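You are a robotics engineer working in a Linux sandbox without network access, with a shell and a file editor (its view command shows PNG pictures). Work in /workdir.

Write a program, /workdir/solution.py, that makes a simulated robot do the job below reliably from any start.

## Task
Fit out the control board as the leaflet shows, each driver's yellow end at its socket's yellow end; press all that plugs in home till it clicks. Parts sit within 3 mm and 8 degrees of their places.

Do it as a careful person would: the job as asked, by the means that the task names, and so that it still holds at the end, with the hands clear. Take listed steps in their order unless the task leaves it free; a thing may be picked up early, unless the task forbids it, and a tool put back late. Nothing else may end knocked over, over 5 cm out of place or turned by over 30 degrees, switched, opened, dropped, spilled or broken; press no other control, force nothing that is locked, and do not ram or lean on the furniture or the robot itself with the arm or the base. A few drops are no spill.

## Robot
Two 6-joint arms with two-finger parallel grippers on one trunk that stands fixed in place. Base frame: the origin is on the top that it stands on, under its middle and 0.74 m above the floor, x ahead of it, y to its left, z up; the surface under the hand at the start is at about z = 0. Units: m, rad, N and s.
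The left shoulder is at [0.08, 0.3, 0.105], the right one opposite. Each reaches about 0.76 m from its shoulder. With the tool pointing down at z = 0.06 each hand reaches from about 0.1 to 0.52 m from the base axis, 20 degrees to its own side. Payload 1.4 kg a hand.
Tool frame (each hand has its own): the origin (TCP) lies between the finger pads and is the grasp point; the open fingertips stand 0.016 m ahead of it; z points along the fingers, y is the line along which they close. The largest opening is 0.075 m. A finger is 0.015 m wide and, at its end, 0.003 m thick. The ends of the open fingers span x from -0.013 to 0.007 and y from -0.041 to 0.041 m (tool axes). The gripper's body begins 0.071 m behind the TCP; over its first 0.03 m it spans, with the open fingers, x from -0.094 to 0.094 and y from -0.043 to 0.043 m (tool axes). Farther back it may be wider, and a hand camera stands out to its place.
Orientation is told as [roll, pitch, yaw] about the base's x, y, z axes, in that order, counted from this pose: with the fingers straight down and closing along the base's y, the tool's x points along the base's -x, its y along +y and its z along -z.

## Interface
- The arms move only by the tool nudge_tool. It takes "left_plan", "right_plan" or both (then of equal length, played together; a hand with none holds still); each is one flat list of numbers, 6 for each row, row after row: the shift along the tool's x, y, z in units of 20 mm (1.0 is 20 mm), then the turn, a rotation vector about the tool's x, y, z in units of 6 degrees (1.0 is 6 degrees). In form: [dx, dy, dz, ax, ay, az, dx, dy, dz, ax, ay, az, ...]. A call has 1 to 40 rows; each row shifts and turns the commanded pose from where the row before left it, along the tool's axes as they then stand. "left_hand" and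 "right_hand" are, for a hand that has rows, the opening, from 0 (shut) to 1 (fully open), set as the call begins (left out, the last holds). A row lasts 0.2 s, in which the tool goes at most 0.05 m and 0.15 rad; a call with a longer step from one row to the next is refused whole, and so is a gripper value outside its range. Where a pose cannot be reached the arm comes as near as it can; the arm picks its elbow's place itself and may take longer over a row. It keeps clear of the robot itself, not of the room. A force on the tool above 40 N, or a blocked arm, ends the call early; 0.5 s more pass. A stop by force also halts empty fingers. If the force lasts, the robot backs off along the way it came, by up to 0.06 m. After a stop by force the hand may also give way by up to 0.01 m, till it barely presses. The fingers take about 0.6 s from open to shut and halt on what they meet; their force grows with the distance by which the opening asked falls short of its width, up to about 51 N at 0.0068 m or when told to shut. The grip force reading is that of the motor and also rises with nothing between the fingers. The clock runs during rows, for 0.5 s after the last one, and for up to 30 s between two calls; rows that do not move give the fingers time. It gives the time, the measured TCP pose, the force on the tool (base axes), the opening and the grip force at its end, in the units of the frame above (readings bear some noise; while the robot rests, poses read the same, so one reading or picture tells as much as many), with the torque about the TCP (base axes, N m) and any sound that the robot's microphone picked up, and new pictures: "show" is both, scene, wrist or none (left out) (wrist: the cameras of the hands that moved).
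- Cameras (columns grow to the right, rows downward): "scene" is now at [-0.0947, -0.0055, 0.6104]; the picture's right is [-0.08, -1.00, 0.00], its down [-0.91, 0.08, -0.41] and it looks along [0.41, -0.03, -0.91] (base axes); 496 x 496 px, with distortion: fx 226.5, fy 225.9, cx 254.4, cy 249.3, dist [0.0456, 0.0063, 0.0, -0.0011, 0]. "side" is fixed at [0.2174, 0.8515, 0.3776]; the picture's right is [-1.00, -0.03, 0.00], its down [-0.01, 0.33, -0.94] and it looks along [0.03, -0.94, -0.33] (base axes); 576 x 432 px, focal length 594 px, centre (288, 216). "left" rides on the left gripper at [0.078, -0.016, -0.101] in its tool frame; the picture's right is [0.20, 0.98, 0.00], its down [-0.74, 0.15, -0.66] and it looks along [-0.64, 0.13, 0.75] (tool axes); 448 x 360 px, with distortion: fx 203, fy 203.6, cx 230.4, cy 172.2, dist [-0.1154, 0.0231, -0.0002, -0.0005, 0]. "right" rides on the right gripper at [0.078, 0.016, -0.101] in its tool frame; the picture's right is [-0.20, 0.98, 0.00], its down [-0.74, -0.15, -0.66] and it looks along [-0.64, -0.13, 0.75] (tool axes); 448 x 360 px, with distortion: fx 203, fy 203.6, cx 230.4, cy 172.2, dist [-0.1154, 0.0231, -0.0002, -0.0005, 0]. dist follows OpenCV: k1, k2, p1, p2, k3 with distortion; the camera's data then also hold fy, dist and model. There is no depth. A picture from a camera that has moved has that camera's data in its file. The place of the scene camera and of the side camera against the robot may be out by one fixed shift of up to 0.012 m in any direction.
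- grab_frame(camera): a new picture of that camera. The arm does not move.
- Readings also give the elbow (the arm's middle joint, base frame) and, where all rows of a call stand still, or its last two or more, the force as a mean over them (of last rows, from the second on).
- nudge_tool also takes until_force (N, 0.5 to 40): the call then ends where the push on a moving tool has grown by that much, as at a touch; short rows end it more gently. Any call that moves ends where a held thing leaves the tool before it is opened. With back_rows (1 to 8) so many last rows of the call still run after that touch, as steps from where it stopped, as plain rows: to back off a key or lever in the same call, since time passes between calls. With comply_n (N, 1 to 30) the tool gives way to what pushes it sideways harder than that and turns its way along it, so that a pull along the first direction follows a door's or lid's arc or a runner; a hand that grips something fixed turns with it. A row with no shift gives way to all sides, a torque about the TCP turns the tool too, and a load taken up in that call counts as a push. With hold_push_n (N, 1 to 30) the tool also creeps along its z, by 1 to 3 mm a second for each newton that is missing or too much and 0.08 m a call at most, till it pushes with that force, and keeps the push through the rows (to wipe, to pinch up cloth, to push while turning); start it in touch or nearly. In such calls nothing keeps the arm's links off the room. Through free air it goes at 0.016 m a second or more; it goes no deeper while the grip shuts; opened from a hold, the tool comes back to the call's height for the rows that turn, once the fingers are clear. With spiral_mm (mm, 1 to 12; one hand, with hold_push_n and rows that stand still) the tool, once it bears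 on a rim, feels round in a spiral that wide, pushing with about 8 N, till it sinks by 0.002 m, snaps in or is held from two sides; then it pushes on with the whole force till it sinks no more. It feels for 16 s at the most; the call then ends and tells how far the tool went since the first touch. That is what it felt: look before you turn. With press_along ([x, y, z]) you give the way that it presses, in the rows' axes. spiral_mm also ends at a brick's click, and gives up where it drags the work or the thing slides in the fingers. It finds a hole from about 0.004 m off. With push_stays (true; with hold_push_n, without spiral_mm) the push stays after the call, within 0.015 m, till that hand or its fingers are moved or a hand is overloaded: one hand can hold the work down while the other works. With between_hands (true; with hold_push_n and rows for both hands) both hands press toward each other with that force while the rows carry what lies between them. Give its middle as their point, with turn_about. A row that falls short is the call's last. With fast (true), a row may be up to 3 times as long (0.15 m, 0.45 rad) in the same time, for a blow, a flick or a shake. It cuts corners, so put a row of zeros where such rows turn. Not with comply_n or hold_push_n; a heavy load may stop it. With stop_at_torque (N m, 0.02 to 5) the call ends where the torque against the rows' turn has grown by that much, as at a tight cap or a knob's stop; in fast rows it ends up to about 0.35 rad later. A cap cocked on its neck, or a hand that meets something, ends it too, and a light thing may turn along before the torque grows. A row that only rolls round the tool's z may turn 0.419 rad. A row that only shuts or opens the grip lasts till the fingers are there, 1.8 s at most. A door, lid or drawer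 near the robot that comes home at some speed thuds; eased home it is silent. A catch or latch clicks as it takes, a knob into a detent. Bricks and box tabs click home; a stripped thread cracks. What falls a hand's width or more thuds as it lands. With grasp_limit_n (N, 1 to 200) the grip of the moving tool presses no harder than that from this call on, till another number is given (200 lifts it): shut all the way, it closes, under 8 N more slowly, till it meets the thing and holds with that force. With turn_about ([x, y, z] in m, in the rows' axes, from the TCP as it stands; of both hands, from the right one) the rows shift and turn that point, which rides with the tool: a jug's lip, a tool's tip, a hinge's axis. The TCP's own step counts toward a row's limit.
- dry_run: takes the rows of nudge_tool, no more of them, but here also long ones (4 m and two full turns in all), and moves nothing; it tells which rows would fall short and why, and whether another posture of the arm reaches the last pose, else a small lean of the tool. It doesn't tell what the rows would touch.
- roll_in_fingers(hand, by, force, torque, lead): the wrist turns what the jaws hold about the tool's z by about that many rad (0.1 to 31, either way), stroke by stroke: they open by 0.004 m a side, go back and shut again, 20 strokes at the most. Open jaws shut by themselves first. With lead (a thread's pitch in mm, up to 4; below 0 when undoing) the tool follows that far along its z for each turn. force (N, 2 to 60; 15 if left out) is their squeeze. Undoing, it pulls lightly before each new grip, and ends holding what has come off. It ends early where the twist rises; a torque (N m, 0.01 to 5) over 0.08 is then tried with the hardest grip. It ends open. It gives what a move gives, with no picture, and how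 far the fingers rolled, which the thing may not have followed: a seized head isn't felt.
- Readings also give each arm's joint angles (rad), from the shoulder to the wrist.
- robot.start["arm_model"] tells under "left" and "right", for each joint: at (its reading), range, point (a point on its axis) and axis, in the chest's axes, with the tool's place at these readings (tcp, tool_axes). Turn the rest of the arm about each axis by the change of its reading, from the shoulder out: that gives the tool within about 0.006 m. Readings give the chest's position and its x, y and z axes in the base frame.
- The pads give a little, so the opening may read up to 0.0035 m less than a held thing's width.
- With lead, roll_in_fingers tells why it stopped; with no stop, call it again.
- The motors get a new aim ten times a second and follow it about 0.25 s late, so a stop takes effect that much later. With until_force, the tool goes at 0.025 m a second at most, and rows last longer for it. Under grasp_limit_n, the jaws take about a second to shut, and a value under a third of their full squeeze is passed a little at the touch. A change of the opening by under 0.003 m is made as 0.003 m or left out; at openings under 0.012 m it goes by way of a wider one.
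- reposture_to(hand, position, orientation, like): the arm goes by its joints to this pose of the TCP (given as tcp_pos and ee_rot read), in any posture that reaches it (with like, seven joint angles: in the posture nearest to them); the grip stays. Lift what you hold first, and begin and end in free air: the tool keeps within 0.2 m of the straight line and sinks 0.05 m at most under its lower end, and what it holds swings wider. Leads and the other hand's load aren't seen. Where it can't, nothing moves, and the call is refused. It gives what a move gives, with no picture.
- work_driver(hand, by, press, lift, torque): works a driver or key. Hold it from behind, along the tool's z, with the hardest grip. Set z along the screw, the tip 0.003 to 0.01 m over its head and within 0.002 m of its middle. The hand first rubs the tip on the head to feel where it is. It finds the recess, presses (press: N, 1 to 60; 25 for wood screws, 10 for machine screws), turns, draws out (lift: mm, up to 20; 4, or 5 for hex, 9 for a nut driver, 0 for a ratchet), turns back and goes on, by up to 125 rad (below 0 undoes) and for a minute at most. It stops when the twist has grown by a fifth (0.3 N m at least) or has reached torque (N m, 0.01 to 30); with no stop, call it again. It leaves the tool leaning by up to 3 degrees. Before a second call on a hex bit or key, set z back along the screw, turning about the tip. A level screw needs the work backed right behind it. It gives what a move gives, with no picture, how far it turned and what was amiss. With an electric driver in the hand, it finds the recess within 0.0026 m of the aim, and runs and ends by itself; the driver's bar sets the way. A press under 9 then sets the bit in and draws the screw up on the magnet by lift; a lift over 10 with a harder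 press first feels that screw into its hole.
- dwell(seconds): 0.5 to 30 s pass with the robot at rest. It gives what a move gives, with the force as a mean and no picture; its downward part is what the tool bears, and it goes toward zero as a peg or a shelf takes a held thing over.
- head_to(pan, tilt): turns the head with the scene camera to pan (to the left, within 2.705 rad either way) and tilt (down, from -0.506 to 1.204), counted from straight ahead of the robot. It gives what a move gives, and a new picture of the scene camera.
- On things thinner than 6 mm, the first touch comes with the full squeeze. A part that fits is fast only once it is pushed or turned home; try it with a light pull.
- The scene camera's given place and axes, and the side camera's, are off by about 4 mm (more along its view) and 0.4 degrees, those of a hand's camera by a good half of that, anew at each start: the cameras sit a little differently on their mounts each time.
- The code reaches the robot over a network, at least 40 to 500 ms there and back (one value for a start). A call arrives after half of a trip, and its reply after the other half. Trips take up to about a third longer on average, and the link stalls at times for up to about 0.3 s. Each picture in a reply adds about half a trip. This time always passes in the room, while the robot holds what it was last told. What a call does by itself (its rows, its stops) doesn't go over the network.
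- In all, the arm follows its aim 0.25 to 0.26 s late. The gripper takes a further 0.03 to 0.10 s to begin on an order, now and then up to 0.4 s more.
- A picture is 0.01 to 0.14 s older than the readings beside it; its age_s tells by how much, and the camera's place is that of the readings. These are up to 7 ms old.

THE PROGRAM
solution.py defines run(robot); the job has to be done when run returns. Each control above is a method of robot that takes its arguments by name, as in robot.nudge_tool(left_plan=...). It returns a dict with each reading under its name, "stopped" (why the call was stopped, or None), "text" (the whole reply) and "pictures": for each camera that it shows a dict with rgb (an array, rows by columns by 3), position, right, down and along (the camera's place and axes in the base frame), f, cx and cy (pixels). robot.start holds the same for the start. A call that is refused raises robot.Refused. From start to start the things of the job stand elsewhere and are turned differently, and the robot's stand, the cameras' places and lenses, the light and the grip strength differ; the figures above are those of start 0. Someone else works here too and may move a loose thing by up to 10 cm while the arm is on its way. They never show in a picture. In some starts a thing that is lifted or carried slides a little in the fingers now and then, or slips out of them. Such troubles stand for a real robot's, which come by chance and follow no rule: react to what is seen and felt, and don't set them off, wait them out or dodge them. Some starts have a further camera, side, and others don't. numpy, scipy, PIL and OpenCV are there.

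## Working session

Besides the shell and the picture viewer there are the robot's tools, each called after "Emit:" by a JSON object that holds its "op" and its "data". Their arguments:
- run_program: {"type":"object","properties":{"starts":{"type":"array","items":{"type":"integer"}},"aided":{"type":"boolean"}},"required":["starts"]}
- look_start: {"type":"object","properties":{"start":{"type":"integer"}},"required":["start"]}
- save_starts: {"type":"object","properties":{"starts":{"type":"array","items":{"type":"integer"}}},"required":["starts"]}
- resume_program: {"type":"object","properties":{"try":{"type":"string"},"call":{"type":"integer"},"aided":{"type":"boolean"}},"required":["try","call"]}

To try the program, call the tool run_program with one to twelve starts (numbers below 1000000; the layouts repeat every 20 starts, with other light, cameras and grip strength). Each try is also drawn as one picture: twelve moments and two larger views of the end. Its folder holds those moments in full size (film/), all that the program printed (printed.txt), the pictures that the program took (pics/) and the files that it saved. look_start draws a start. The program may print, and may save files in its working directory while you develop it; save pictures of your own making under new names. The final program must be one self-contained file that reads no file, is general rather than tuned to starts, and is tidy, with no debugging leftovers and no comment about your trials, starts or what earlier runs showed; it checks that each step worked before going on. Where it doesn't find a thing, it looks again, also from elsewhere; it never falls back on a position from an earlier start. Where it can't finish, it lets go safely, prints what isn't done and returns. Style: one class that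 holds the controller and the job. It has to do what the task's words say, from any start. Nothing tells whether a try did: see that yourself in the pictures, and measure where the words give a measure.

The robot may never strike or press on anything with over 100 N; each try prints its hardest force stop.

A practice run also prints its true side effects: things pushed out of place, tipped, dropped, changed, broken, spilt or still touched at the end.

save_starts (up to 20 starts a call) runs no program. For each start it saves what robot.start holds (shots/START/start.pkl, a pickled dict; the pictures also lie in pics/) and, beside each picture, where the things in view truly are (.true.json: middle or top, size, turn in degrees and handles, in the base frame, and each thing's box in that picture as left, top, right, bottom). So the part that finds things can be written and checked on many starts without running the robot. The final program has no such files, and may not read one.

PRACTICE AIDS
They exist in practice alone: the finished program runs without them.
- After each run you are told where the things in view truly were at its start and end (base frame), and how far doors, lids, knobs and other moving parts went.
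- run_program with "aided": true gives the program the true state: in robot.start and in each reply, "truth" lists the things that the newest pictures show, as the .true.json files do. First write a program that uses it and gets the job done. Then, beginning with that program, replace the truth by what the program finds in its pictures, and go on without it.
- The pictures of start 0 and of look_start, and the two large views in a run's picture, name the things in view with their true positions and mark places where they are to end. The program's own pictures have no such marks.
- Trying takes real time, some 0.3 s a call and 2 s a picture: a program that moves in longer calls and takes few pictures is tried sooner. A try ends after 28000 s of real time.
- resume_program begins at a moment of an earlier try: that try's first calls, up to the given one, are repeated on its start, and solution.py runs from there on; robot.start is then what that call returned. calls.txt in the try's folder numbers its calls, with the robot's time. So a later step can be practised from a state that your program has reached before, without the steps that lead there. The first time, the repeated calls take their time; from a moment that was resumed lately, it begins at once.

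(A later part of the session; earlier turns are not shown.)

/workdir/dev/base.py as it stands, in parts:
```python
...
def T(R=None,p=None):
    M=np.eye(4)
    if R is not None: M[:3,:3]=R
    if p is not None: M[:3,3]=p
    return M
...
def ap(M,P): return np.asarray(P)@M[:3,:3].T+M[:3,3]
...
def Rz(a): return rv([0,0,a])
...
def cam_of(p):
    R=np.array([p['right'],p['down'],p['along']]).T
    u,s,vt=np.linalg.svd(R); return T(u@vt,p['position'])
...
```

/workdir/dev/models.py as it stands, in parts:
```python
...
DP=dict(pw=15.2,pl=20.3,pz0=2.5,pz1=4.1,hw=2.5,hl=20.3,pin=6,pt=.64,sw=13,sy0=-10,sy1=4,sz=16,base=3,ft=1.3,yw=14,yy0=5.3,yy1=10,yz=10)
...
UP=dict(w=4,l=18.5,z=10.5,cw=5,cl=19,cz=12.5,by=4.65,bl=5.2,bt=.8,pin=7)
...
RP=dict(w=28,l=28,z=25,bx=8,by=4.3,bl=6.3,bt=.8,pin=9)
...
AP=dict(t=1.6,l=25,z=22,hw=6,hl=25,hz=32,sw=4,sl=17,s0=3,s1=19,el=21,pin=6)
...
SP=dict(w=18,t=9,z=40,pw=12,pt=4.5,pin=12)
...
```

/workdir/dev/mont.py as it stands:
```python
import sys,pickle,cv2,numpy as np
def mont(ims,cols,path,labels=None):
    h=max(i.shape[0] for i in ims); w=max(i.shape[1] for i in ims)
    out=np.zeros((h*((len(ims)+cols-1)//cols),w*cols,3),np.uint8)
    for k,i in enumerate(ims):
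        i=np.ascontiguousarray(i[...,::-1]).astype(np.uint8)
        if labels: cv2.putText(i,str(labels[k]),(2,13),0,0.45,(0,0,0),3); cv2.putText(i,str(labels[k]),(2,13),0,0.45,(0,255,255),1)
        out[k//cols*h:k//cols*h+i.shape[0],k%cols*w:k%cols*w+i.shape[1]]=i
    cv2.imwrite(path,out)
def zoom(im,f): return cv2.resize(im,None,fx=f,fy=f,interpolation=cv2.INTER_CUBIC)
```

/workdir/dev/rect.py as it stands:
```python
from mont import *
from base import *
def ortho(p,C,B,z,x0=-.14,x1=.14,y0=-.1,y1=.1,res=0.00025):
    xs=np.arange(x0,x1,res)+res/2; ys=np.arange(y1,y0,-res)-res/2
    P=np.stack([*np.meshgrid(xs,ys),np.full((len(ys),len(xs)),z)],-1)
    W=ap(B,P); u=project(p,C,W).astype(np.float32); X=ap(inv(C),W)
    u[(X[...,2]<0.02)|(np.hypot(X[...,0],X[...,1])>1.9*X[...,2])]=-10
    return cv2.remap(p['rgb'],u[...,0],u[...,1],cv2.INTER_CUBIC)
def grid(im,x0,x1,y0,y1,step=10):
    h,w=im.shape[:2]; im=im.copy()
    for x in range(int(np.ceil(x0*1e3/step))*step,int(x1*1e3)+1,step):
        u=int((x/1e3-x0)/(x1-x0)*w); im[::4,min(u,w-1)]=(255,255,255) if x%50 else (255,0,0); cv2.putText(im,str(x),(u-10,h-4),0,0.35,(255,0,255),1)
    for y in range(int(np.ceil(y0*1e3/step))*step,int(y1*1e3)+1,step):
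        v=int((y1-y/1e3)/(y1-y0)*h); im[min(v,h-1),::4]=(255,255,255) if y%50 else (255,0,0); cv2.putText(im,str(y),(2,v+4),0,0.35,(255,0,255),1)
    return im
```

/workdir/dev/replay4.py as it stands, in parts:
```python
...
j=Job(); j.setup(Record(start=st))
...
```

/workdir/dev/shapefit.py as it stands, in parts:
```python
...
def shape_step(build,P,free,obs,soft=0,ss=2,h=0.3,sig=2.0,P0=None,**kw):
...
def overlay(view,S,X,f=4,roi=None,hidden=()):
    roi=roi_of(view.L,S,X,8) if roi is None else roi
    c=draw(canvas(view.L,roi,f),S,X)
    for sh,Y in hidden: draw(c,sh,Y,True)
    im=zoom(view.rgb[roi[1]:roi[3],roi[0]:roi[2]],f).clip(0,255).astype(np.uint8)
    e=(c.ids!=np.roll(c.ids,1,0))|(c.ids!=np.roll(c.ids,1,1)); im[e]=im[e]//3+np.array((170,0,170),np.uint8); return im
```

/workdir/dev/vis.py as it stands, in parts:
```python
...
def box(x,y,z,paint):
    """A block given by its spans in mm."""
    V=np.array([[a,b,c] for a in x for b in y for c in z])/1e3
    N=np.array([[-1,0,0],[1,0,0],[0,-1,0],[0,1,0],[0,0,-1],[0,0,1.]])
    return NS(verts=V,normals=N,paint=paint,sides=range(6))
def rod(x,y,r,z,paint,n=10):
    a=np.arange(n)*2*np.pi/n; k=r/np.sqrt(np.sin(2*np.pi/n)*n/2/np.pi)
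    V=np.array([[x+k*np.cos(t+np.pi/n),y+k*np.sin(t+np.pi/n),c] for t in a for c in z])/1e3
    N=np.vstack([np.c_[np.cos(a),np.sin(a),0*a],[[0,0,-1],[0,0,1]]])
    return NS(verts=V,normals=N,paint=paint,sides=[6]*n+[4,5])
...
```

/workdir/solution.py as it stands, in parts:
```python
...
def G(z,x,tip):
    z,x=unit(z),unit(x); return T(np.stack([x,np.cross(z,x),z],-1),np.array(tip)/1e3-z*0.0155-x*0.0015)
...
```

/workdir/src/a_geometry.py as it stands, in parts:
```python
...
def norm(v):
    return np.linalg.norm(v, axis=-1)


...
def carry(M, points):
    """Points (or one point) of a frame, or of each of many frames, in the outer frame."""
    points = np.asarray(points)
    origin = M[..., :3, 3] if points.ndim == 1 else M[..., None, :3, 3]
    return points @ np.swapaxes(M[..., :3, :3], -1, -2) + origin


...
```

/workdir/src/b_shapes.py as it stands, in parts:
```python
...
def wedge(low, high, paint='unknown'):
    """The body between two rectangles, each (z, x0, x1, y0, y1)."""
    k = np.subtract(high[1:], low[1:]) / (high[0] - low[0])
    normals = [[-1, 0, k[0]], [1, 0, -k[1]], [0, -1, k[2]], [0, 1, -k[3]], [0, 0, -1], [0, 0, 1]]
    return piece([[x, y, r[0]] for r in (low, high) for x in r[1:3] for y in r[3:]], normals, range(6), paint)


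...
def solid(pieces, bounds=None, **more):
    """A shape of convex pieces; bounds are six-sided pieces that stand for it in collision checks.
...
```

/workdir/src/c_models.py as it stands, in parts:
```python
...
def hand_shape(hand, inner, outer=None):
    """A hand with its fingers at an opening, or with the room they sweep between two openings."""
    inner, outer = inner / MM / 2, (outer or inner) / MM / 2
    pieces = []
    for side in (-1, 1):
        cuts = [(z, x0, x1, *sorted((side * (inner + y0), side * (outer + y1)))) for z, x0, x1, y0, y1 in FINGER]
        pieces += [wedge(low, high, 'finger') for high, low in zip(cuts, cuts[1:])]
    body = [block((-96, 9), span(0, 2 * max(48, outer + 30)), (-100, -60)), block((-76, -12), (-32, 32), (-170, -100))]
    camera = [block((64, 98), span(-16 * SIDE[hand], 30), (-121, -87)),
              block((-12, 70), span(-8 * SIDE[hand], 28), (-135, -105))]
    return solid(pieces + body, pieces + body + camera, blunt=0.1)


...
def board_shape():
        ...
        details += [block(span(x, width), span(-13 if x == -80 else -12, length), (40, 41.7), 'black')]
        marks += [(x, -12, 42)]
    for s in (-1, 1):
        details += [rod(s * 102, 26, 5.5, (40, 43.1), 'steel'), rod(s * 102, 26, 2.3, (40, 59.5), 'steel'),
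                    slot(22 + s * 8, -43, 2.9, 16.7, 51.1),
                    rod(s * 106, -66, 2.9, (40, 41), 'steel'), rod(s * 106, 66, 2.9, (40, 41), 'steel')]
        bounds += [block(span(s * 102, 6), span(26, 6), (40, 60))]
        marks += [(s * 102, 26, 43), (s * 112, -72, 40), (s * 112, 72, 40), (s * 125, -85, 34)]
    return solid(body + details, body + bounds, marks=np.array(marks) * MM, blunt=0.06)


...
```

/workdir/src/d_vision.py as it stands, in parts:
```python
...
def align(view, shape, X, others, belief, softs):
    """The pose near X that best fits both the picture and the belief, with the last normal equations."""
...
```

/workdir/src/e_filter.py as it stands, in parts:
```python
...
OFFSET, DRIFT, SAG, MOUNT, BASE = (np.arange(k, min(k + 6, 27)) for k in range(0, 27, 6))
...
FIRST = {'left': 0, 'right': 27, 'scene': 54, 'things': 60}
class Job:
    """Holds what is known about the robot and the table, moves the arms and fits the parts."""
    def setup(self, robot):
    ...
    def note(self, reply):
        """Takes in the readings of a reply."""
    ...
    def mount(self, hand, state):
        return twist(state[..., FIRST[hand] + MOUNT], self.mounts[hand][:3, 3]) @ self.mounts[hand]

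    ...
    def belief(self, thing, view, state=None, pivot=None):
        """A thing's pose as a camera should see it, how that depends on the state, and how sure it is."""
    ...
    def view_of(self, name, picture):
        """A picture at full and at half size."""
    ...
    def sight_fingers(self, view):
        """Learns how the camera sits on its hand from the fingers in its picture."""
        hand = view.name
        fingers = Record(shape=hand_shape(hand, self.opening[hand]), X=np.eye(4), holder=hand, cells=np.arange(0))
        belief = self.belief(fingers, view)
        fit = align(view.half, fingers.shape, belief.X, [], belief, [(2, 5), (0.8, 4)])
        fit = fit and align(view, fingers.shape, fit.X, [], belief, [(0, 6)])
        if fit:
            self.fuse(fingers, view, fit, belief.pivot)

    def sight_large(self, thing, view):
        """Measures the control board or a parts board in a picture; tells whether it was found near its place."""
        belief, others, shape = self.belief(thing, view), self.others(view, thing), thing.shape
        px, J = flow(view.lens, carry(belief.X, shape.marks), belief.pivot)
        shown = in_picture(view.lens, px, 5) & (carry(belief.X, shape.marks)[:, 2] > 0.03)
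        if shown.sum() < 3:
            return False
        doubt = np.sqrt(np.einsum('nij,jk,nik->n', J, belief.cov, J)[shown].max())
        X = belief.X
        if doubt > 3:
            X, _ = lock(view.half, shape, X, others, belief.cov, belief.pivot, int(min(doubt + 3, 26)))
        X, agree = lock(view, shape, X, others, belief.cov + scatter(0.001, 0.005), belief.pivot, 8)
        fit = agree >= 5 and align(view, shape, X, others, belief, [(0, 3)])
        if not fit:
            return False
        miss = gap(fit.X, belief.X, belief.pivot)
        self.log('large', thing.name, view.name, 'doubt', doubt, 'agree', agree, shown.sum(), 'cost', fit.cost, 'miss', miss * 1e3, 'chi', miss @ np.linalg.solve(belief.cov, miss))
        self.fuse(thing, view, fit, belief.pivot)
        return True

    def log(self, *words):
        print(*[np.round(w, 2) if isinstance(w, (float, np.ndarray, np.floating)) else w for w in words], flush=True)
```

```bash
cd /workdir && cat > /tmp/t.py <<'EOF'
exec(open('/workdir/dev/replay4.py').read().split('cams={}')[0])
Xs=pickle.load(open('/workdir/dev/bposes.pkl','rb'))
of=j.fuse
def fuse(thing,view,fit,pivot):
    print('   vs old',gap(fit.X,Xs[i],pivot)*1e3,'sig',np.sqrt(np.diag(np.linalg.inv(fit.info)))*1e3); of(thing,view,fit,pivot); print('   post',gap(j.belief(thing,view).X,Xs[i],pivot)*1e3)
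j.fuse=fuse
for i,(tag,h,r) in enumerate(L):
    j.note(r)
    if 6<=i<=8 or 40<=i<=44:
        print(i,end=' '); ok=j.sight_large(j.board,j.view_of(h,r['pictures'][h]))
EOF
python3 /tmp/t.py | tail -n +4; cd dev; python3 armerr2.py | grep -A1 sag.right | head -3 | cut -c1-300
```

```text
6 large control board left doubt 39.03 agree 17 35 cost 0.84 miss [  0.68   2.6   -5.55 -15.34 -36.18  40.76] chi 3.33
   vs old [ 0.    0.   -0.06  1.25  0.13  0.09] sig [0.06 0.07 0.12 2.46 1.62 1.07]
   post [ 0.    0.   -0.03  0.51  0.27  0.01]
7 large control board left doubt 7.77 agree 14 16 cost 0.62 miss [-0.17  0.25  2.63 -5.24  0.7  -8.67] chi 5.3
   vs old [ 0.05  0.11  0.01 -0.97  1.08  3.37] sig [0.13 0.14 0.23 2.86 3.05 1.96]
   post [ 0.04  0.1  -0.   -0.82  1.35  3.24]
8 large control board left doubt 5.37 agree 13 19 cost 0.72 miss [ 2.62 -0.11  1.45 -1.38  5.38  4.27] chi 6.95
   vs old [-0.07 -0.03  0.05 -2.    1.52  0.43] sig [0.07 0.07 0.1  2.85 1.74 1.  ]
   post [-0.07 -0.03  0.04 -1.87  1.67  0.53]
40 large control board right doubt 43.71 agree 18 35 cost 0.76 miss [  0.37   7.56  -6.55 -46.71  -3.56  -6.31] chi 3.33
   vs old [ 0.02 -0.02  0.    0.74  0.38 -0.01] sig [0.09 0.1  0.13 2.27 2.1  1.57]
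   post [ 0.01 -0.01 -0.    0.43  0.15 -0.09]
41 large control board right doubt 5.64 agree 22 36 cost 0.8 miss [ -0.82  -1.77  -3.95  -3.67 -10.17   2.25] chi 14.6
   vs old [-0.02 -0.06  0.02  2.76  0.96 -0.14] sig [0.1  0.09 0.17 1.83 2.28 1.66]
   post [-0.01 -0.06  0.01  2.84  0.94 -0.1 ]
42 large control board right doubt 3.0 agree 13 26 cost 0.79 miss [-4.09  2.57 -1.31  0.68 -2.32 -8.37] chi 16.19
   vs old [  0.05  -0.1    0.13  -0.85 -11.67  -6.5 ] sig [0.06 0.08 0.16 2.88 3.18 1.77]
   post [  0.01  -0.08   0.08  -0.88 -12.26  -6.77]
43 44 +sag right rms [0.56 0.75 0.44 0.15 0.11 0.19] dq [ 0.48  0.76 -0.65  0.61  2.49 -0.32] mount [-4.41 -3.76  4.03] [-0.1  -0.07  0.37] sag [-0.02  0.06] [0. 0. 0. 0. 0. 0.]
+back left rms [0.39 0.32 0.53 0.2  0.14 0.19] dq [-0.14 -0.14  1.56 -1.21  0.66  0.94] mount [-1.76  1.25  1.26] [-0.47  0.02 -1.99] sag [0.01 0.04] [-0.12 -0.02 -0.09 -0.08 -0.05 -0.06]
```

```bash
cd /workdir && cat > /tmp/t0.py <<'EOF'
import sys; sys.path[:0]=['/workdir/dev']
from models import *
P,groups=pickle.load(open('/workdir/dev/ffit.pkl','rb'))
pickle.dump({G.name:G.X for G in groups if G.own},open('/workdir/dev/fref.pkl','wb'))
EOF
python3 /tmp/t0.py; rm dev/ffit.pkl dev/fobs.pkl; cat > dev/tfing.py <<'EOF'
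import sys,time; sys.path[:0]=['/workdir/src']
from e_filter import *
import pickle
np.set_printoptions(precision=2,suppress=True,linewidth=200)
ref=pickle.load(open('/workdir/dev/fref.pkl','rb'))
for s in range(20):
    st=pickle.load(open(f'/workdir/shots/{s}/start.pkl','rb')); j=Job(); j.setup(Record(start=st)); t=time.time()
    for h in HANDS:
        j.sight_fingers(j.view_of(h,st['pictures'][h])); M=j.mount(h,j.state)
        print(s,h,j.state[FIRST[h]+MOUNT][:3]*1e3,(carry(inv(ref[s,h])@inv(M),TIP)-TIP)*1e3,end=' | ')
    print(round(time.time()-t,1))
EOF
python3 dev/tfing.py
```

```text
0 left [-1.22  2.32  2.21] [-0.07  0.18 -0.13] | 0 right [ 1.28  1.07 -5.73] [-6.12 -4.75  7.7 ] | 0.8
1 left [-2.12 -2.02  3.25] [-0.09  0.05  0.05] | 1 right [-0.96 -1.09  1.47] [-0.18 -0.06 -0.15] | 0.5
2 left [-0.64  0.56  0.95] [-0.06  0.02 -0.33] | 2 right [ 5.26  1.98 -2.82] [ 0.2  -0.03 -0.73] | 0.6
3 left [-2.08  1.99  5.81] [-0.11  0.06 -0.15] | 3 right [0.51 1.42 0.8 ] [-0.05  0.04 -0.61] | 0.7
4 left [-1.81  0.57 -0.11] [ 0.14  0.04 -0.63] | 4 right [ 2.19 -0.72 -4.27] [-0.01  0.04 -0.77] | 0.6
5 left [ 2.42  1.47 -2.67] [-0.06 -0.01 -0.48] | 5 right [-1.6   3.82  2.17] [-0.05 -0.08 -0.36] | 0.6
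6 left [-0.7   1.1   1.12] [-0.08 -0.04 -0.62] | 6 right [ 0.38 -0.86  2.15] [-0.01  0.02 -0.4 ] | 0.4
7 left [ 0.79  1.78 -2.51] [ 0.02 -0.04 -0.68] | 7 right [ 0.92  0.37 -0.4 ] [ 0.1   0.03 -0.75] | 0.5
8 left [-1.13  2.2   5.12] [-0.08  0.17 -0.14] | 8 right [ 2.93  0.27 -2.74] [ 2.12  0.67 -6.28] | 0.7
9 left [ 2.81 -1.94 -2.1 ] [-0.15 -0.   -0.42] | 9 right [ 2.25  0.65 -4.78] [-0.21  0.01 -0.47] | 0.7
10 left [-0.99 -0.09 -1.17] [-0.09  0.04 -0.55] | 10 right [-0.86  0.96 -0.3 ] [-0.02  0.03 -0.65] | 0.5
11 left [1.5  0.02 2.95] [-0.04 -0.07 -0.41] | 11 right [-2.71  0.16 -1.01] [-0.    0.03 -0.56] | 0.6
12 left [ 1.44 -2.54 -3.56] [ 0.04  0.03 -0.58] | 12 right [-3.09  1.28  0.58] [-0.08  0.07 -0.65] | 0.6
13 left [-2.05  1.29  1.7 ] [ 0.05  0.09 -0.33] | 13 right [ 1.96 -1.53 -1.88] [ 0.1   0.05 -0.77] | 0.6
14 left [ 2.96  0.08 -1.33] [ 0.02 -0.01 -0.64] | 14 right [-1.9   2.29  2.56] [-0.1   0.01 -0.3 ] | 0.6
15 left [-2.09 -1.69  1.26] [-0.11  0.09 -0.39] | 15 right [ 3.34  2.07 -3.31] [ 0.03  0.02 -0.53] | 0.6
16 left [0.48 0.18 0.76] [-0.02 -0.05 -0.67] | 16 right [-0.12  0.59  1.18] [-0.09  0.01 -0.38] | 0.4
17 left [ 2.5  -0.23 -1.27] [-0.07  0.03 -0.6 ] | 17 right [-2.7   0.33  0.72] [-0.14 -0.07 -0.34] | 0.5
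18 left [ 0.74  1.43 -0.95] [ 0.   -0.04 -0.63] | 18 right [ 2.56 -0.34 -4.69] [ 0.11  0.08 -1.06] | 0.7
19 left [4.1  0.62 0.85] [-0.01  0.03 -0.44] | 19 right [-3.58 -0.52 -0.35] [-0.16 -0.02 -0.43] | 0.5
```

```bash
cd /workdir && python3 - <<'EOF'
import re
s=open('src/c_models.py').read()
s=s.replace("""pieces += [wedge(low, high, 'finger') for high, low in zip(cuts, cuts[1:])]""","""pieces += [wedge(low, high, 'finger' if low[0] > -50 else 'unknown') for high, low in zip(cuts, cuts[1:])]""")
s=s.replace("blunt=0.06)","blunt=0.1)")
open('src/c_models.py','w').write(s)
s=open('src/e_filter.py').read()
s=s.replace("[(2, 5), (0.8, 4)])","[(4, 4), (2, 5), (0.8, 4)])").replace("belief, [(0, 3)])","belief, [(0, 4)])")
open('src/e_filter.py','w').write(s)
s=open('dev/replay4.py').read()
s=s.replace("j.view_of(h,st['pictures'][h])","j.view_of(h,dict(st['pictures'][h],rgb=np.mean([r['pictures'][h]['rgb'] for t,k,r in L if k==h][:5],0)))")
open('dev/replay4.py','w').write(s)
EOF
python3 dev/tfing.py | head -10; python3 dev/replay4.py | grep -v 'board left'
```

```text
0 left [-1.27  2.39  2.09] [-0.08  0.19 -0.06] | 0 right [-1.2  -1.08 -3.69] [-3.78 -2.51  5.58] | 0.7
1 left [-2.16 -1.97  3.26] [-0.09  0.04  0.01] | 1 right [-0.97 -1.07  1.46] [-0.18 -0.06 -0.15] | 0.5
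2 left [-0.61  0.6   0.83] [-0.09  0.02 -0.21] | 2 right [ 5.27  1.96 -2.97] [ 0.16 -0.03 -0.61] | 0.5
3 left [-2.14  2.04  5.8 ] [-0.1   0.05 -0.18] | 3 right [0.48 1.39 0.62] [-0.08  0.03 -0.48] | 0.6
4 left [-1.81  0.61 -0.15] [ 0.13  0.03 -0.6 ] | 4 right [ 2.15 -0.74 -4.39] [-0.02  0.03 -0.69] | 0.6
5 left [ 2.45  1.51 -2.75] [-0.09 -0.02 -0.4 ] | 5 right [-1.7   3.76  2.06] [-0.04 -0.09 -0.32] | 0.5
6 left [-0.7   1.15  0.89] [-0.11 -0.03 -0.42] | 6 right [ 0.36 -0.86  2.09] [-0.02  0.01 -0.36] | 0.4
7 left [ 0.79  1.81 -2.53] [ 0.01 -0.05 -0.67] | 7 right [ 0.91  0.37 -0.51] [ 0.08  0.02 -0.66] | 0.5
8 left [-1.12  2.22  5.03] [-0.1   0.18 -0.06] | 8 right [ 4.42  0.7  -6.87] [ 0.59  0.24 -2.17] | 0.8
9 left [ 2.78 -1.9  -2.2 ] [-0.16  0.   -0.35] | 9 right [ 2.22  0.62 -4.91] [-0.22 -0.   -0.38] | 0.6
left [-1.14  2.37  2.19 -3.58  0.49  1.18] [0.22 0.37 0.34 1.9  2.48 2.51] 0.40302515029907227
right [-5.01 -4.    2.2  -2.02 -0.25  1.92] [0.21 0.38 0.3  1.94 2.39 2.48] 0.17481517791748047
large control board scene doubt 7.16 agree 35 37 cost 1.1 miss [ -1.9  -12.37 -13.42   5.64  -6.62 -12.61] chi 4.64
40 large control board right doubt 47.36 agree 21 34 cost 0.73 miss [ -1.82   6.03   2.77 -43.91  -2.42  -5.07] chi 1.65
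41 large control board right doubt 5.71 agree 23 36 cost 0.79 miss [-1.88 -1.14 -1.42  0.42 -7.99  1.27] chi 3.66
42 large control board right doubt 3.13 agree 15 26 cost 0.75 miss [ 0.85  0.67 -0.12  1.62  4.77 -1.78] chi 2.1
43 large control board right doubt 3.33 agree 26 36 cost 0.67 miss [ 0.09 -1.42 -0.83  2.62 -0.8   6.93] chi 3.27
44 large control board right doubt 3.22 agree 20 21 cost 0.64 miss [ 2.19  0.69  1.93 -7.31  4.99  1.05] chi 8.56
45 large control board right doubt 3.11 agree 21 36 cost 0.69 miss [-0.37 -0.12 -0.23  1.62 -1.59  3.26] chi 1.47
46 large control board right doubt 3.88 agree 25 32 cost 0.71 miss [ 0.13 -0.01 -0.51  2.17  0.18  0.23] chi 0.43
47 large control board right doubt 5.43 agree 31 33 cost 0.66 miss [-0.43  0.71 -0.33 -0.46 -3.71  2.1 ] chi 2.02
48 large control board right doubt 5.21 agree 28 34 cost 0.71 miss [ 0.1  -1.01 -0.25  0.22 -0.79  3.69] chi 0.96
49 large control board right doubt 2.5 agree 25 33 cost 0.9 miss [-0.49 -0.6  -0.49  0.2  -0.15 -0.71] chi 1.23
50 large control board right doubt 3.76 agree 21 27 cost 0.65 miss [ 0.29 -0.42 -0.55  1.36  1.21  0.38] chi 0.45
0.24279165267944336 [247.21 -31.79   0.01] [  0.03   0.   162.85]
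left [  0.03  -1.17  13.23 -15.32 -12.44 -50.04   0.     0.     0.     0.     0.     0.    -0.     0.18   1.52   5.92  -0.69   0.38  -1.36   1.94   2.31  -6.4    1.82  -0.86   0.01  -0.46  -0.18] 
 [2.67 5.6  9.83 3.22 1.47 3.1  2.5  2.5  2.5  2.5  2.5  2.5  2.   0.49 1.68 2.6  3.99 4.99 0.13 0.3  0.26 1.05 1.15 2.3  0.69 0.62 0.68]
right [ 8.49  3.89  3.02  1.65 43.49  1.66 -0.   -0.    0.    0.    0.   -0.   -0.    0.05  0.98  6.45  2.13  0.06 -5.05 -3.79  2.34 -0.82 -0.79  3.06 -0.04  0.43 -0.07] 
 [ 2.76  6.14 10.33  3.33  1.4   3.18  2.5   2.5   2.5   2.5   2.5   2.5   2.    0.56  1.72  2.69  4.28  5.    0.13  0.29  0.24  1.14  1.13  2.22  0.69  0.62  0.69]
```

```bash
cd /workdir && sed -i 's/\[(4, 4), (2, 5), (0.8, 4)\]/[(4, 10), (2, 8), (0.8, 4)]/' src/e_filter.py && cd dev && cat > /tmp/t.py <<'EOF'
import sys; sys.path[:0]=['/workdir/dev']
from rect import *
L=pickle.load(open('../runs/004_start0/log.pkl','rb')); C=pickle.load(open('cams4.pkl','rb')); masks=pickle.load(open('masks.pkl','rb'))
ims=[]
for h,B,idx in (('left',T(Rz(np.radians(-95)),[.293,.248,0]),range(18,34)),('right',T(Rz(np.radians(-90)),[.295,-.305,0]),range(51,63))):
  for z in (.019,):
    acc=0;W=0
    for i in idx:
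        p=dict(L[i][2]['pictures'][h]); ok=255*(masks[h]==0).astype(np.uint8); ok[:3]=0; ok[-90:]=0; ok[:,:3]=0; ok[:,-3:]=0
        a=ortho(p,C[i],B,z,-.14,.14,-.14,.14,.0003).astype(float); m=ortho(dict(p,rgb=ok),C[i],B,z,-.14,.14,-.14,.14,.0003)>250
        xs=np.arange(-.14,.14,.0003)+.00015; P=ap(B,np.stack([*np.meshgrid(xs,xs[::-1]),np.full((len(xs),)*2,z)],-1)); d=C[i][:3,3]-P
        w=(m*(d[...,2]/np.linalg.norm(d,axis=-1))**30)[...,None]; acc=acc+a*w; W=W+w
    ims.append(grid((acc/(W+1e-30)).astype(np.uint8),-.14,.14,-.14,.14,20))
mont(ims,2,'../v/a.png')
EOF
python3 /tmp/t.py
```

```text
/workdir/dev/rect.py:6: RuntimeWarning: overflow encountered in cast
  W=ap(B,P); u=project(p,C,W).astype(np.float32); X=ap(inv(C),W)
```

View /workdir/v/a.png

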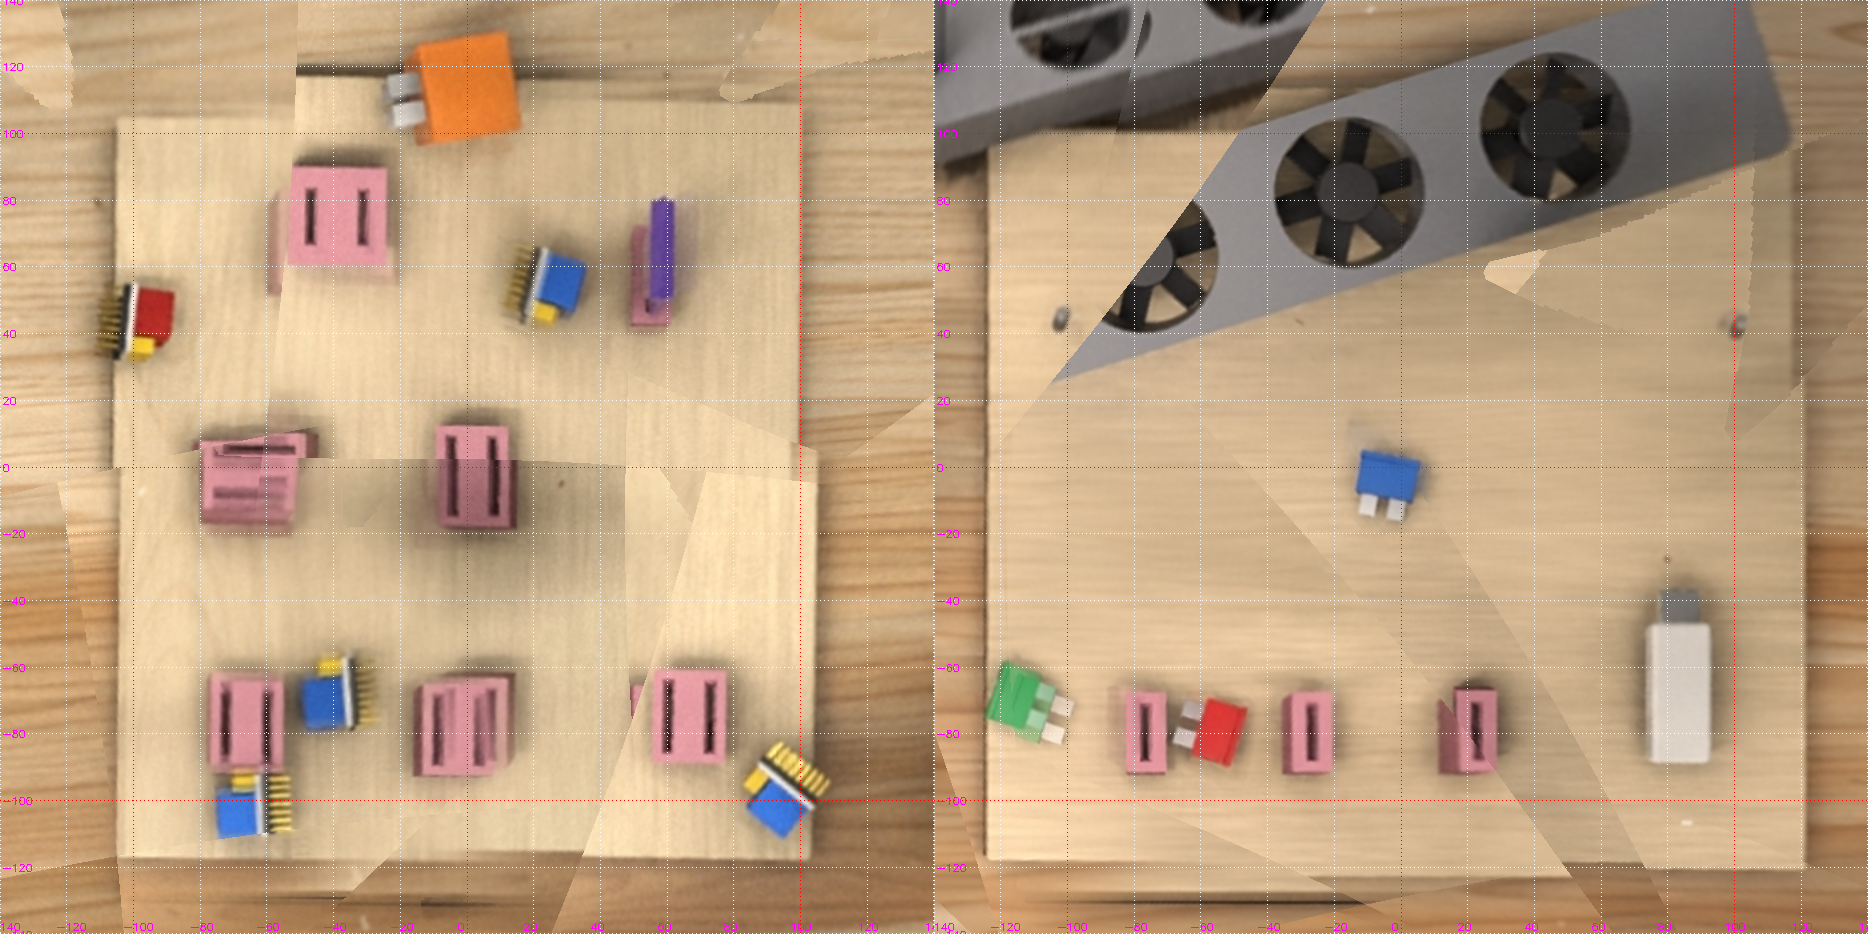

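```bash
cd /workdir/dev && cat > /tmp/t.py <<'EOF'
import sys,json; sys.path[:0]=['/workdir/dev']
from rect import *
ims=[]
for s in range(20):
    st=pickle.load(open(f'../shots/{s}/start.pkl','rb')); tr=json.load(open(f'../shots/{s}/pics/000_scene.true.json'))['things']
    for t in sorted([t for t in tr if t['name']=='parts board'],key=lambda t:-t['centre'][1]):
        p=st['pictures']['scene']; B=T(Rz(np.radians(t['yaw'])),[*t['centre'][:2],0])
        ims.append(ortho(p,cam_of(p),B,.019,-.135,.135,-.135,.135,.00115))
mont(ims,8,'../v/a.png',[k//2 for k in range(40)])
EOF
python3 /tmp/t.py
```

```text
(no output)
```

View /workdir/v/a.png

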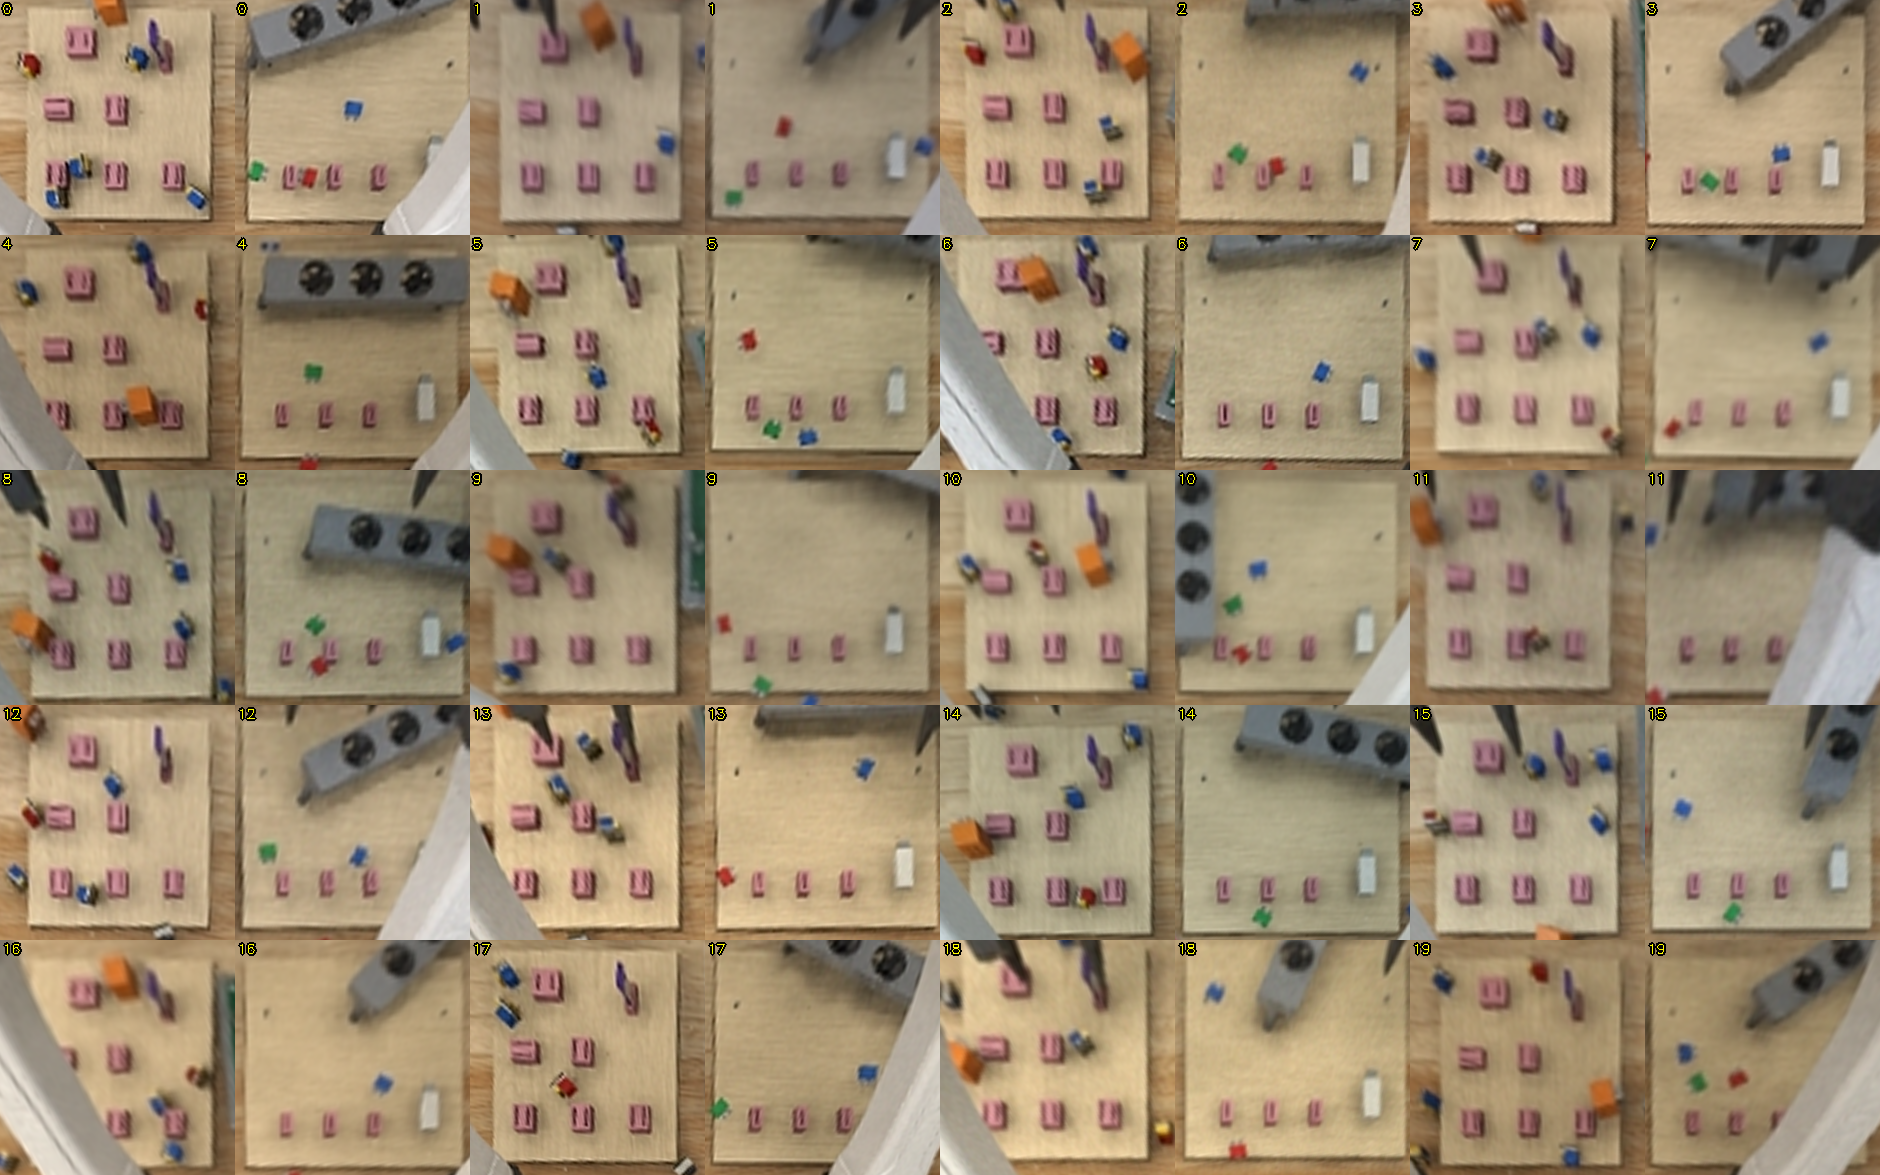

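```bash
cd /workdir/dev && cat > fitt.py <<'EOF'
from shapefit import *
from models import *
np.set_printoptions(precision=2,suppress=True,linewidth=200)
L=pickle.load(open('../runs/004_start0/log.pkl','rb')); C=pickle.load(open('cams4.pkl','rb')); masks=pickle.load(open('masks.pkl','rb'))
A=around
def holder(x,y,w,l,z,slots,sw,sl,turn=False):
    if turn: return [box(A(x,l),A(y,w),(9,z),'pink')]+[box(A(x,sl),A(y+s,sw),(z-1,z+.02),'slot') for s in slots]
    return [box(A(x,w),A(y,l),(9,z),'pink')]+[box(A(x+s,sw),A(y,sl),(z-1,z+.02),'slot') for s in slots]
def left(P):
    p=NS(**P); S=[box((-105,105),(-120,120),(0,9),'ply')]
    for x,y,t in ((p.x0-p.dx,p.y0,0),(p.x0,p.y0,0),(p.x0+p.dx,p.y0,0),(p.x0,p.y1,0),(p.x0-p.dx,p.y1,1)): S+=holder(x,y,p.w,p.l,p.z,(-6.35,6.35),p.sw,21.6,t)
    return solid(S+holder(p.rx,p.ry,p.rw,p.rl,p.rz,(-8,8),p.sw,16.7)+holder(p.ax,p.ay,p.aw,p.al,p.az,(0,),p.sw,22))
def right(P):
    p=NS(**P); S=[box((-125,125),(-120,120),(0,9),'ply')]
    for k in(-1,0,1): S+=holder(p.x0+k*p.dx,p.y0,p.w,p.l,p.z,(0,),p.sw,16.8)
    return solid(S+[rod(s*102,p.py,2.3,(9,p.pz),'steel') for s in(-1,1)])
PARTS=pickle.load(open('pposes.pkl','rb')); PS=dict(driver=DP,relay=RP,radio=AP,fuse=UP,stick=SP)
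world=[(L[i][1],globals()[k[0]](PS[k[0]],k[1]),C[i]@X) for i,k,X in PARTS[::2]]
ims=[]
for h,B,idx,build,P in (('left',T(Rz(np.radians(-95)),[.293,.248,0]),range(18,34),left,dict(x0=0,dx=66,y0=-76,y1=-2,w=21,l=28,z=18,sw=2.9,rx=-39,ry=75,rw=29,rl=29,rz=20,ax=55,ay=57,aw=10,al=28,az=18)),
    ('right',T(Rz(np.radians(-90)),[.295,-.305,0]),[51,53,54,55,57,58,59,60,61,62],right,dict(x0=-26,dx=50,y0=-79,w=10,l=24,z=19,sw=2.9,py=45,pz=14))):
    obs=[NS(p=L[i][2]['pictures'][h],X=inv(C[i])@B,i=i,hidden=[(S,inv(C[i])@X) for hh,S,X in world if hh==h]) for i in idx]
    for k,soft,n in ((2,2,5),(2,.7,5),(1,0,6)):
        for o in obs: o.view=view_of(o.p,k,masks[h])
        for it in range(n):
            for o in obs: o.X,_=align(o.view,build(P),o.X,o.hidden,steps=2,soft=soft,stiff=20 if soft else 1,local=0 if soft else 4,damp=(.003,.005))
            if soft<2: P,d,s=shape_step(build,P,list(P),obs,soft=soft,stiff=20 if soft else 1,local=0 if soft else 4)
    print(P)
    for o in obs:
        D=inv(B)@C[o.i]@o.X; print(o.i,D[:3,3]*1e3,np.degrees(lg(D[:3,:3])),round(o.cost,2))
    ims+=[overlay(o.view,build(P),o.X,1,np.array([0,0,448,250]),o.hidden) for o in obs[::2]]
mont(ims,4,'../v/a.png')
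EOF
time python3 fitt.py
```

```text
{'x0': 0.14, 'dx': 65.59, 'y0': -76.75, 'y1': -0.55, 'w': 22.78, 'l': 29.46, 'z': 19.51, 'sw': 2.89, 'rx': -40.06, 'ry': 75.45, 'rw': 30.69, 'rl': 31.14, 'rz': 20.5, 'ax': 53.6, 'ay': 56.33, 'aw': 12.04, 'al': 28.15, 'az': 22.03}
18 [ 0.45 -0.74 -5.02] [-0.77  0.96 -0.66] 0.74
19 [-0.43  2.02 -7.55] [-1.42  0.49 -0.39] 0.78
20 [ 0.86 -1.79 -5.69] [-0.72  0.35 -0.72] 0.67
21 [-0.34 -1.06 -5.22] [-1.1   0.06  0.08] 0.6
22 [ 2.49  0.96 -4.88] [ 0.58 -1.79 -0.78] 0.64
23 [-1.76  4.44 -5.96] [-0.22 -0.86  0.89] 1.03
24 [-0.3  -2.25 -7.04] [-0.97  0.66 -0.58] 0.68
25 [-0.07 -0.06 -8.12] [-1.17  0.31 -0.24] 0.73
26 [ 0.79 -3.78 -7.58] [-0.87  0.27 -0.57] 0.71
27 [ 1.19 -4.81 -0.82] [-6.08  0.93  0.18] 0.7
28 [ 0.38 -1.58 -6.13] [-0.25  0.28 -0.66] 0.8
29 [ 1.47 -0.95 -4.11] [-2.29  0.65  1.06] 0.74
30 [-0.37 -1.35 -4.5 ] [-0.53  0.36 -0.7 ] 0.57
31 [ 0.28 -2.24 -5.01] [-0.68  0.14  0.29] 0.66
32 [ 0.01 -2.68 -6.61] [-1.61 -0.09 -0.2 ] 0.57
33 [ 0.84 -1.44 -5.85] [-1.17  0.55 -0.46] 0.54
{'x0': -27.14, 'dx': 50.65, 'y0': -77.74, 'w': 12.83, 'l': 25.76, 'z': 20.48, 'sw': 2.63, 'py': 48.09, 'pz': 8.69}
51 [ 39.26 -55.26 -59.42] [ -3.5  -11.86  -2.17] 0.78
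53 [  1.79  -5.44 -11.7 ] [-6.65 -0.23 -0.38] 0.55
54 [ 2.14 -0.82 -3.76] [-0.01 -1.4  -0.82] 0.61
55 [ 2.65  2.92 -4.23] [-0.3  -1.9  -0.88] 0.45
57 [ -1.97  -6.94 -26.26] [-11.97  11.78  -2.74] 0.62
58 [ 2.09  2.01 -5.05] [-0.51 -1.81 -0.34] 0.5
59 [ 3.06 -1.91 -2.78] [-2.42 -0.   -1.07] 0.38
60 [ 1.79 -2.61 -3.32] [-0.96 -1.32 -0.38] 0.4
61 [-0.77 -1.57 -2.61] [-2.95 -0.55 -0.29] 0.37
62 [-0.41 -4.44 -3.23] [-1.25 -1.64  0.66] 0.38
real	1m26.682s
user	2m5.870s
sys	0m0.639s
```

View /workdir/v/a.png

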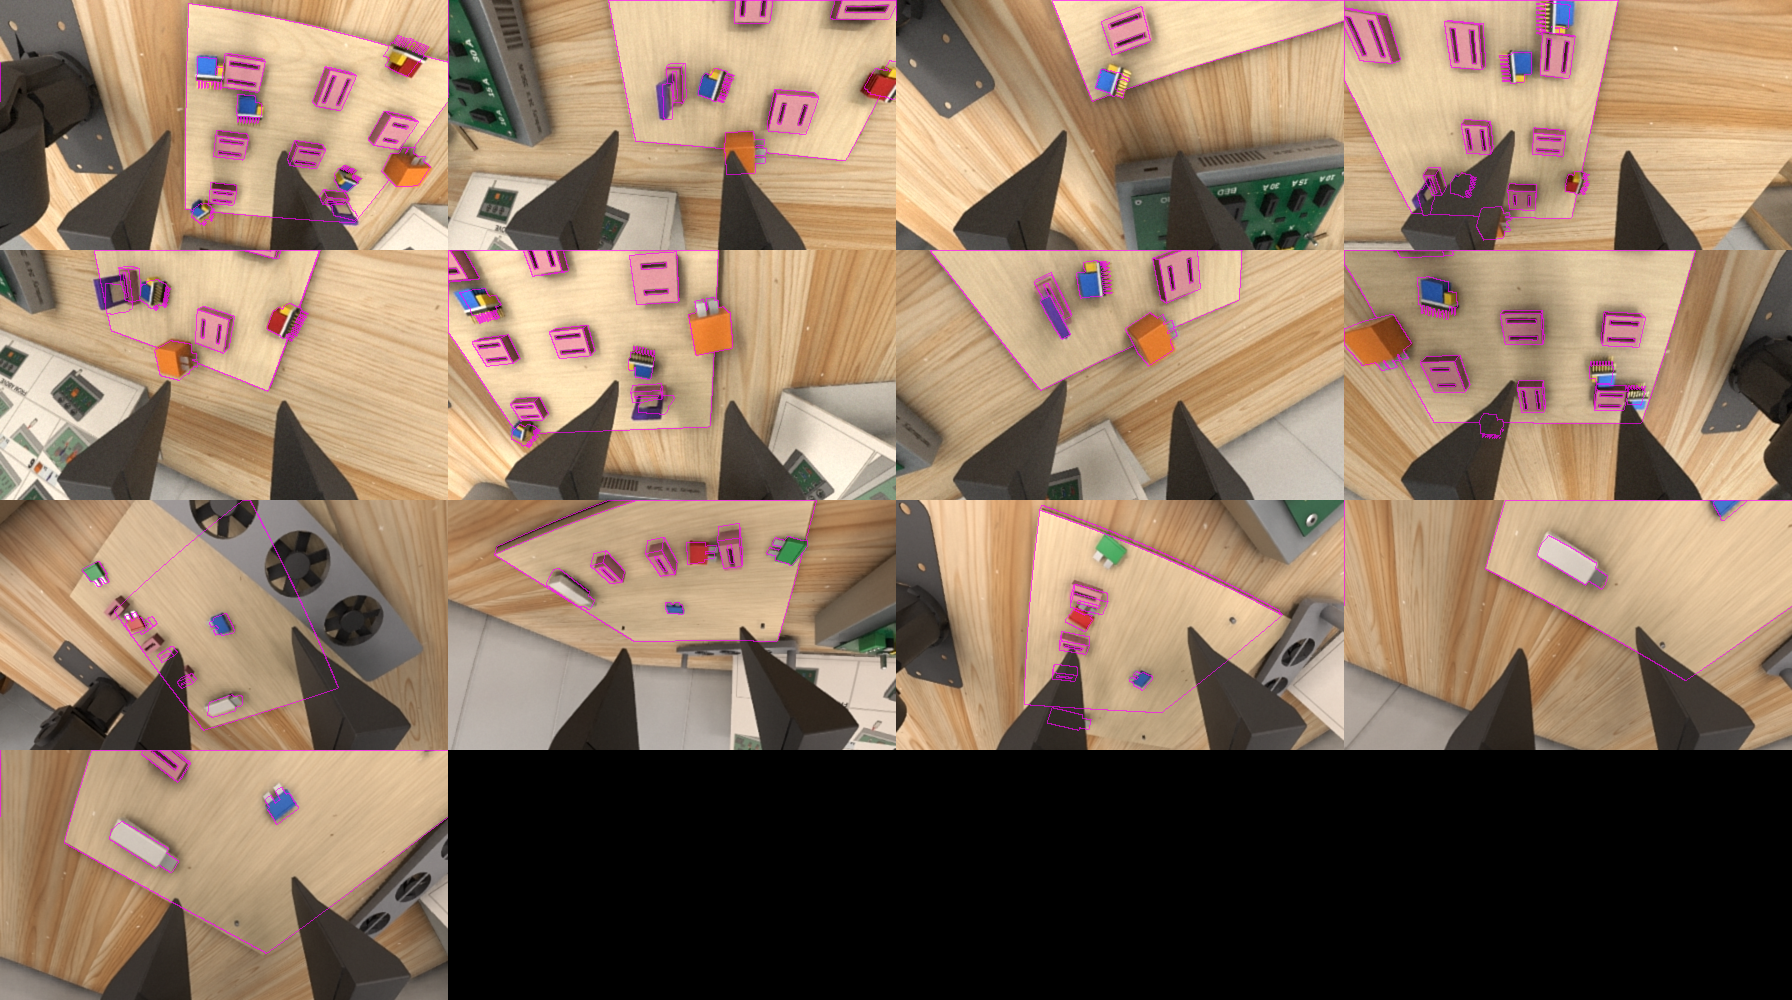

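```bash
cd /workdir/dev && cat > /tmp/t.py <<'EOF'
import sys,json; sys.path[:0]=['/workdir/dev']
from rect import *
ims=[]
for s in (11,12,19,9,3,16):
    st=pickle.load(open(f'../shots/{s}/start.pkl','rb')); p=st['pictures']['scene']
    im=ortho(p,cam_of(p),T(Rz(-np.pi/2)),0,-1.1,1.1,-.3,1.1,.0034)
    for y in np.arange(-1,1.01,.2):
        u=int((y+1.1)/.0034); im[::3,u]=(255,0,0); cv2.putText(im,'%.1f'%-y,(u-12,400),0,.4,(255,255,0))
    for x in np.arange(0,1.01,.2):
        v=int((1.1-x)/.0034); im[v,::3]=(255,0,0); cv2.putText(im,'%.1f'%x,(2,v),0,.4,(0,0,255))
    ims.append(im)
mont(ims,3,'../v/a.png',(11,12,19,9,3,16))
EOF
python3 /tmp/t.py 2>/dev/null
```

```text
(no output)
```

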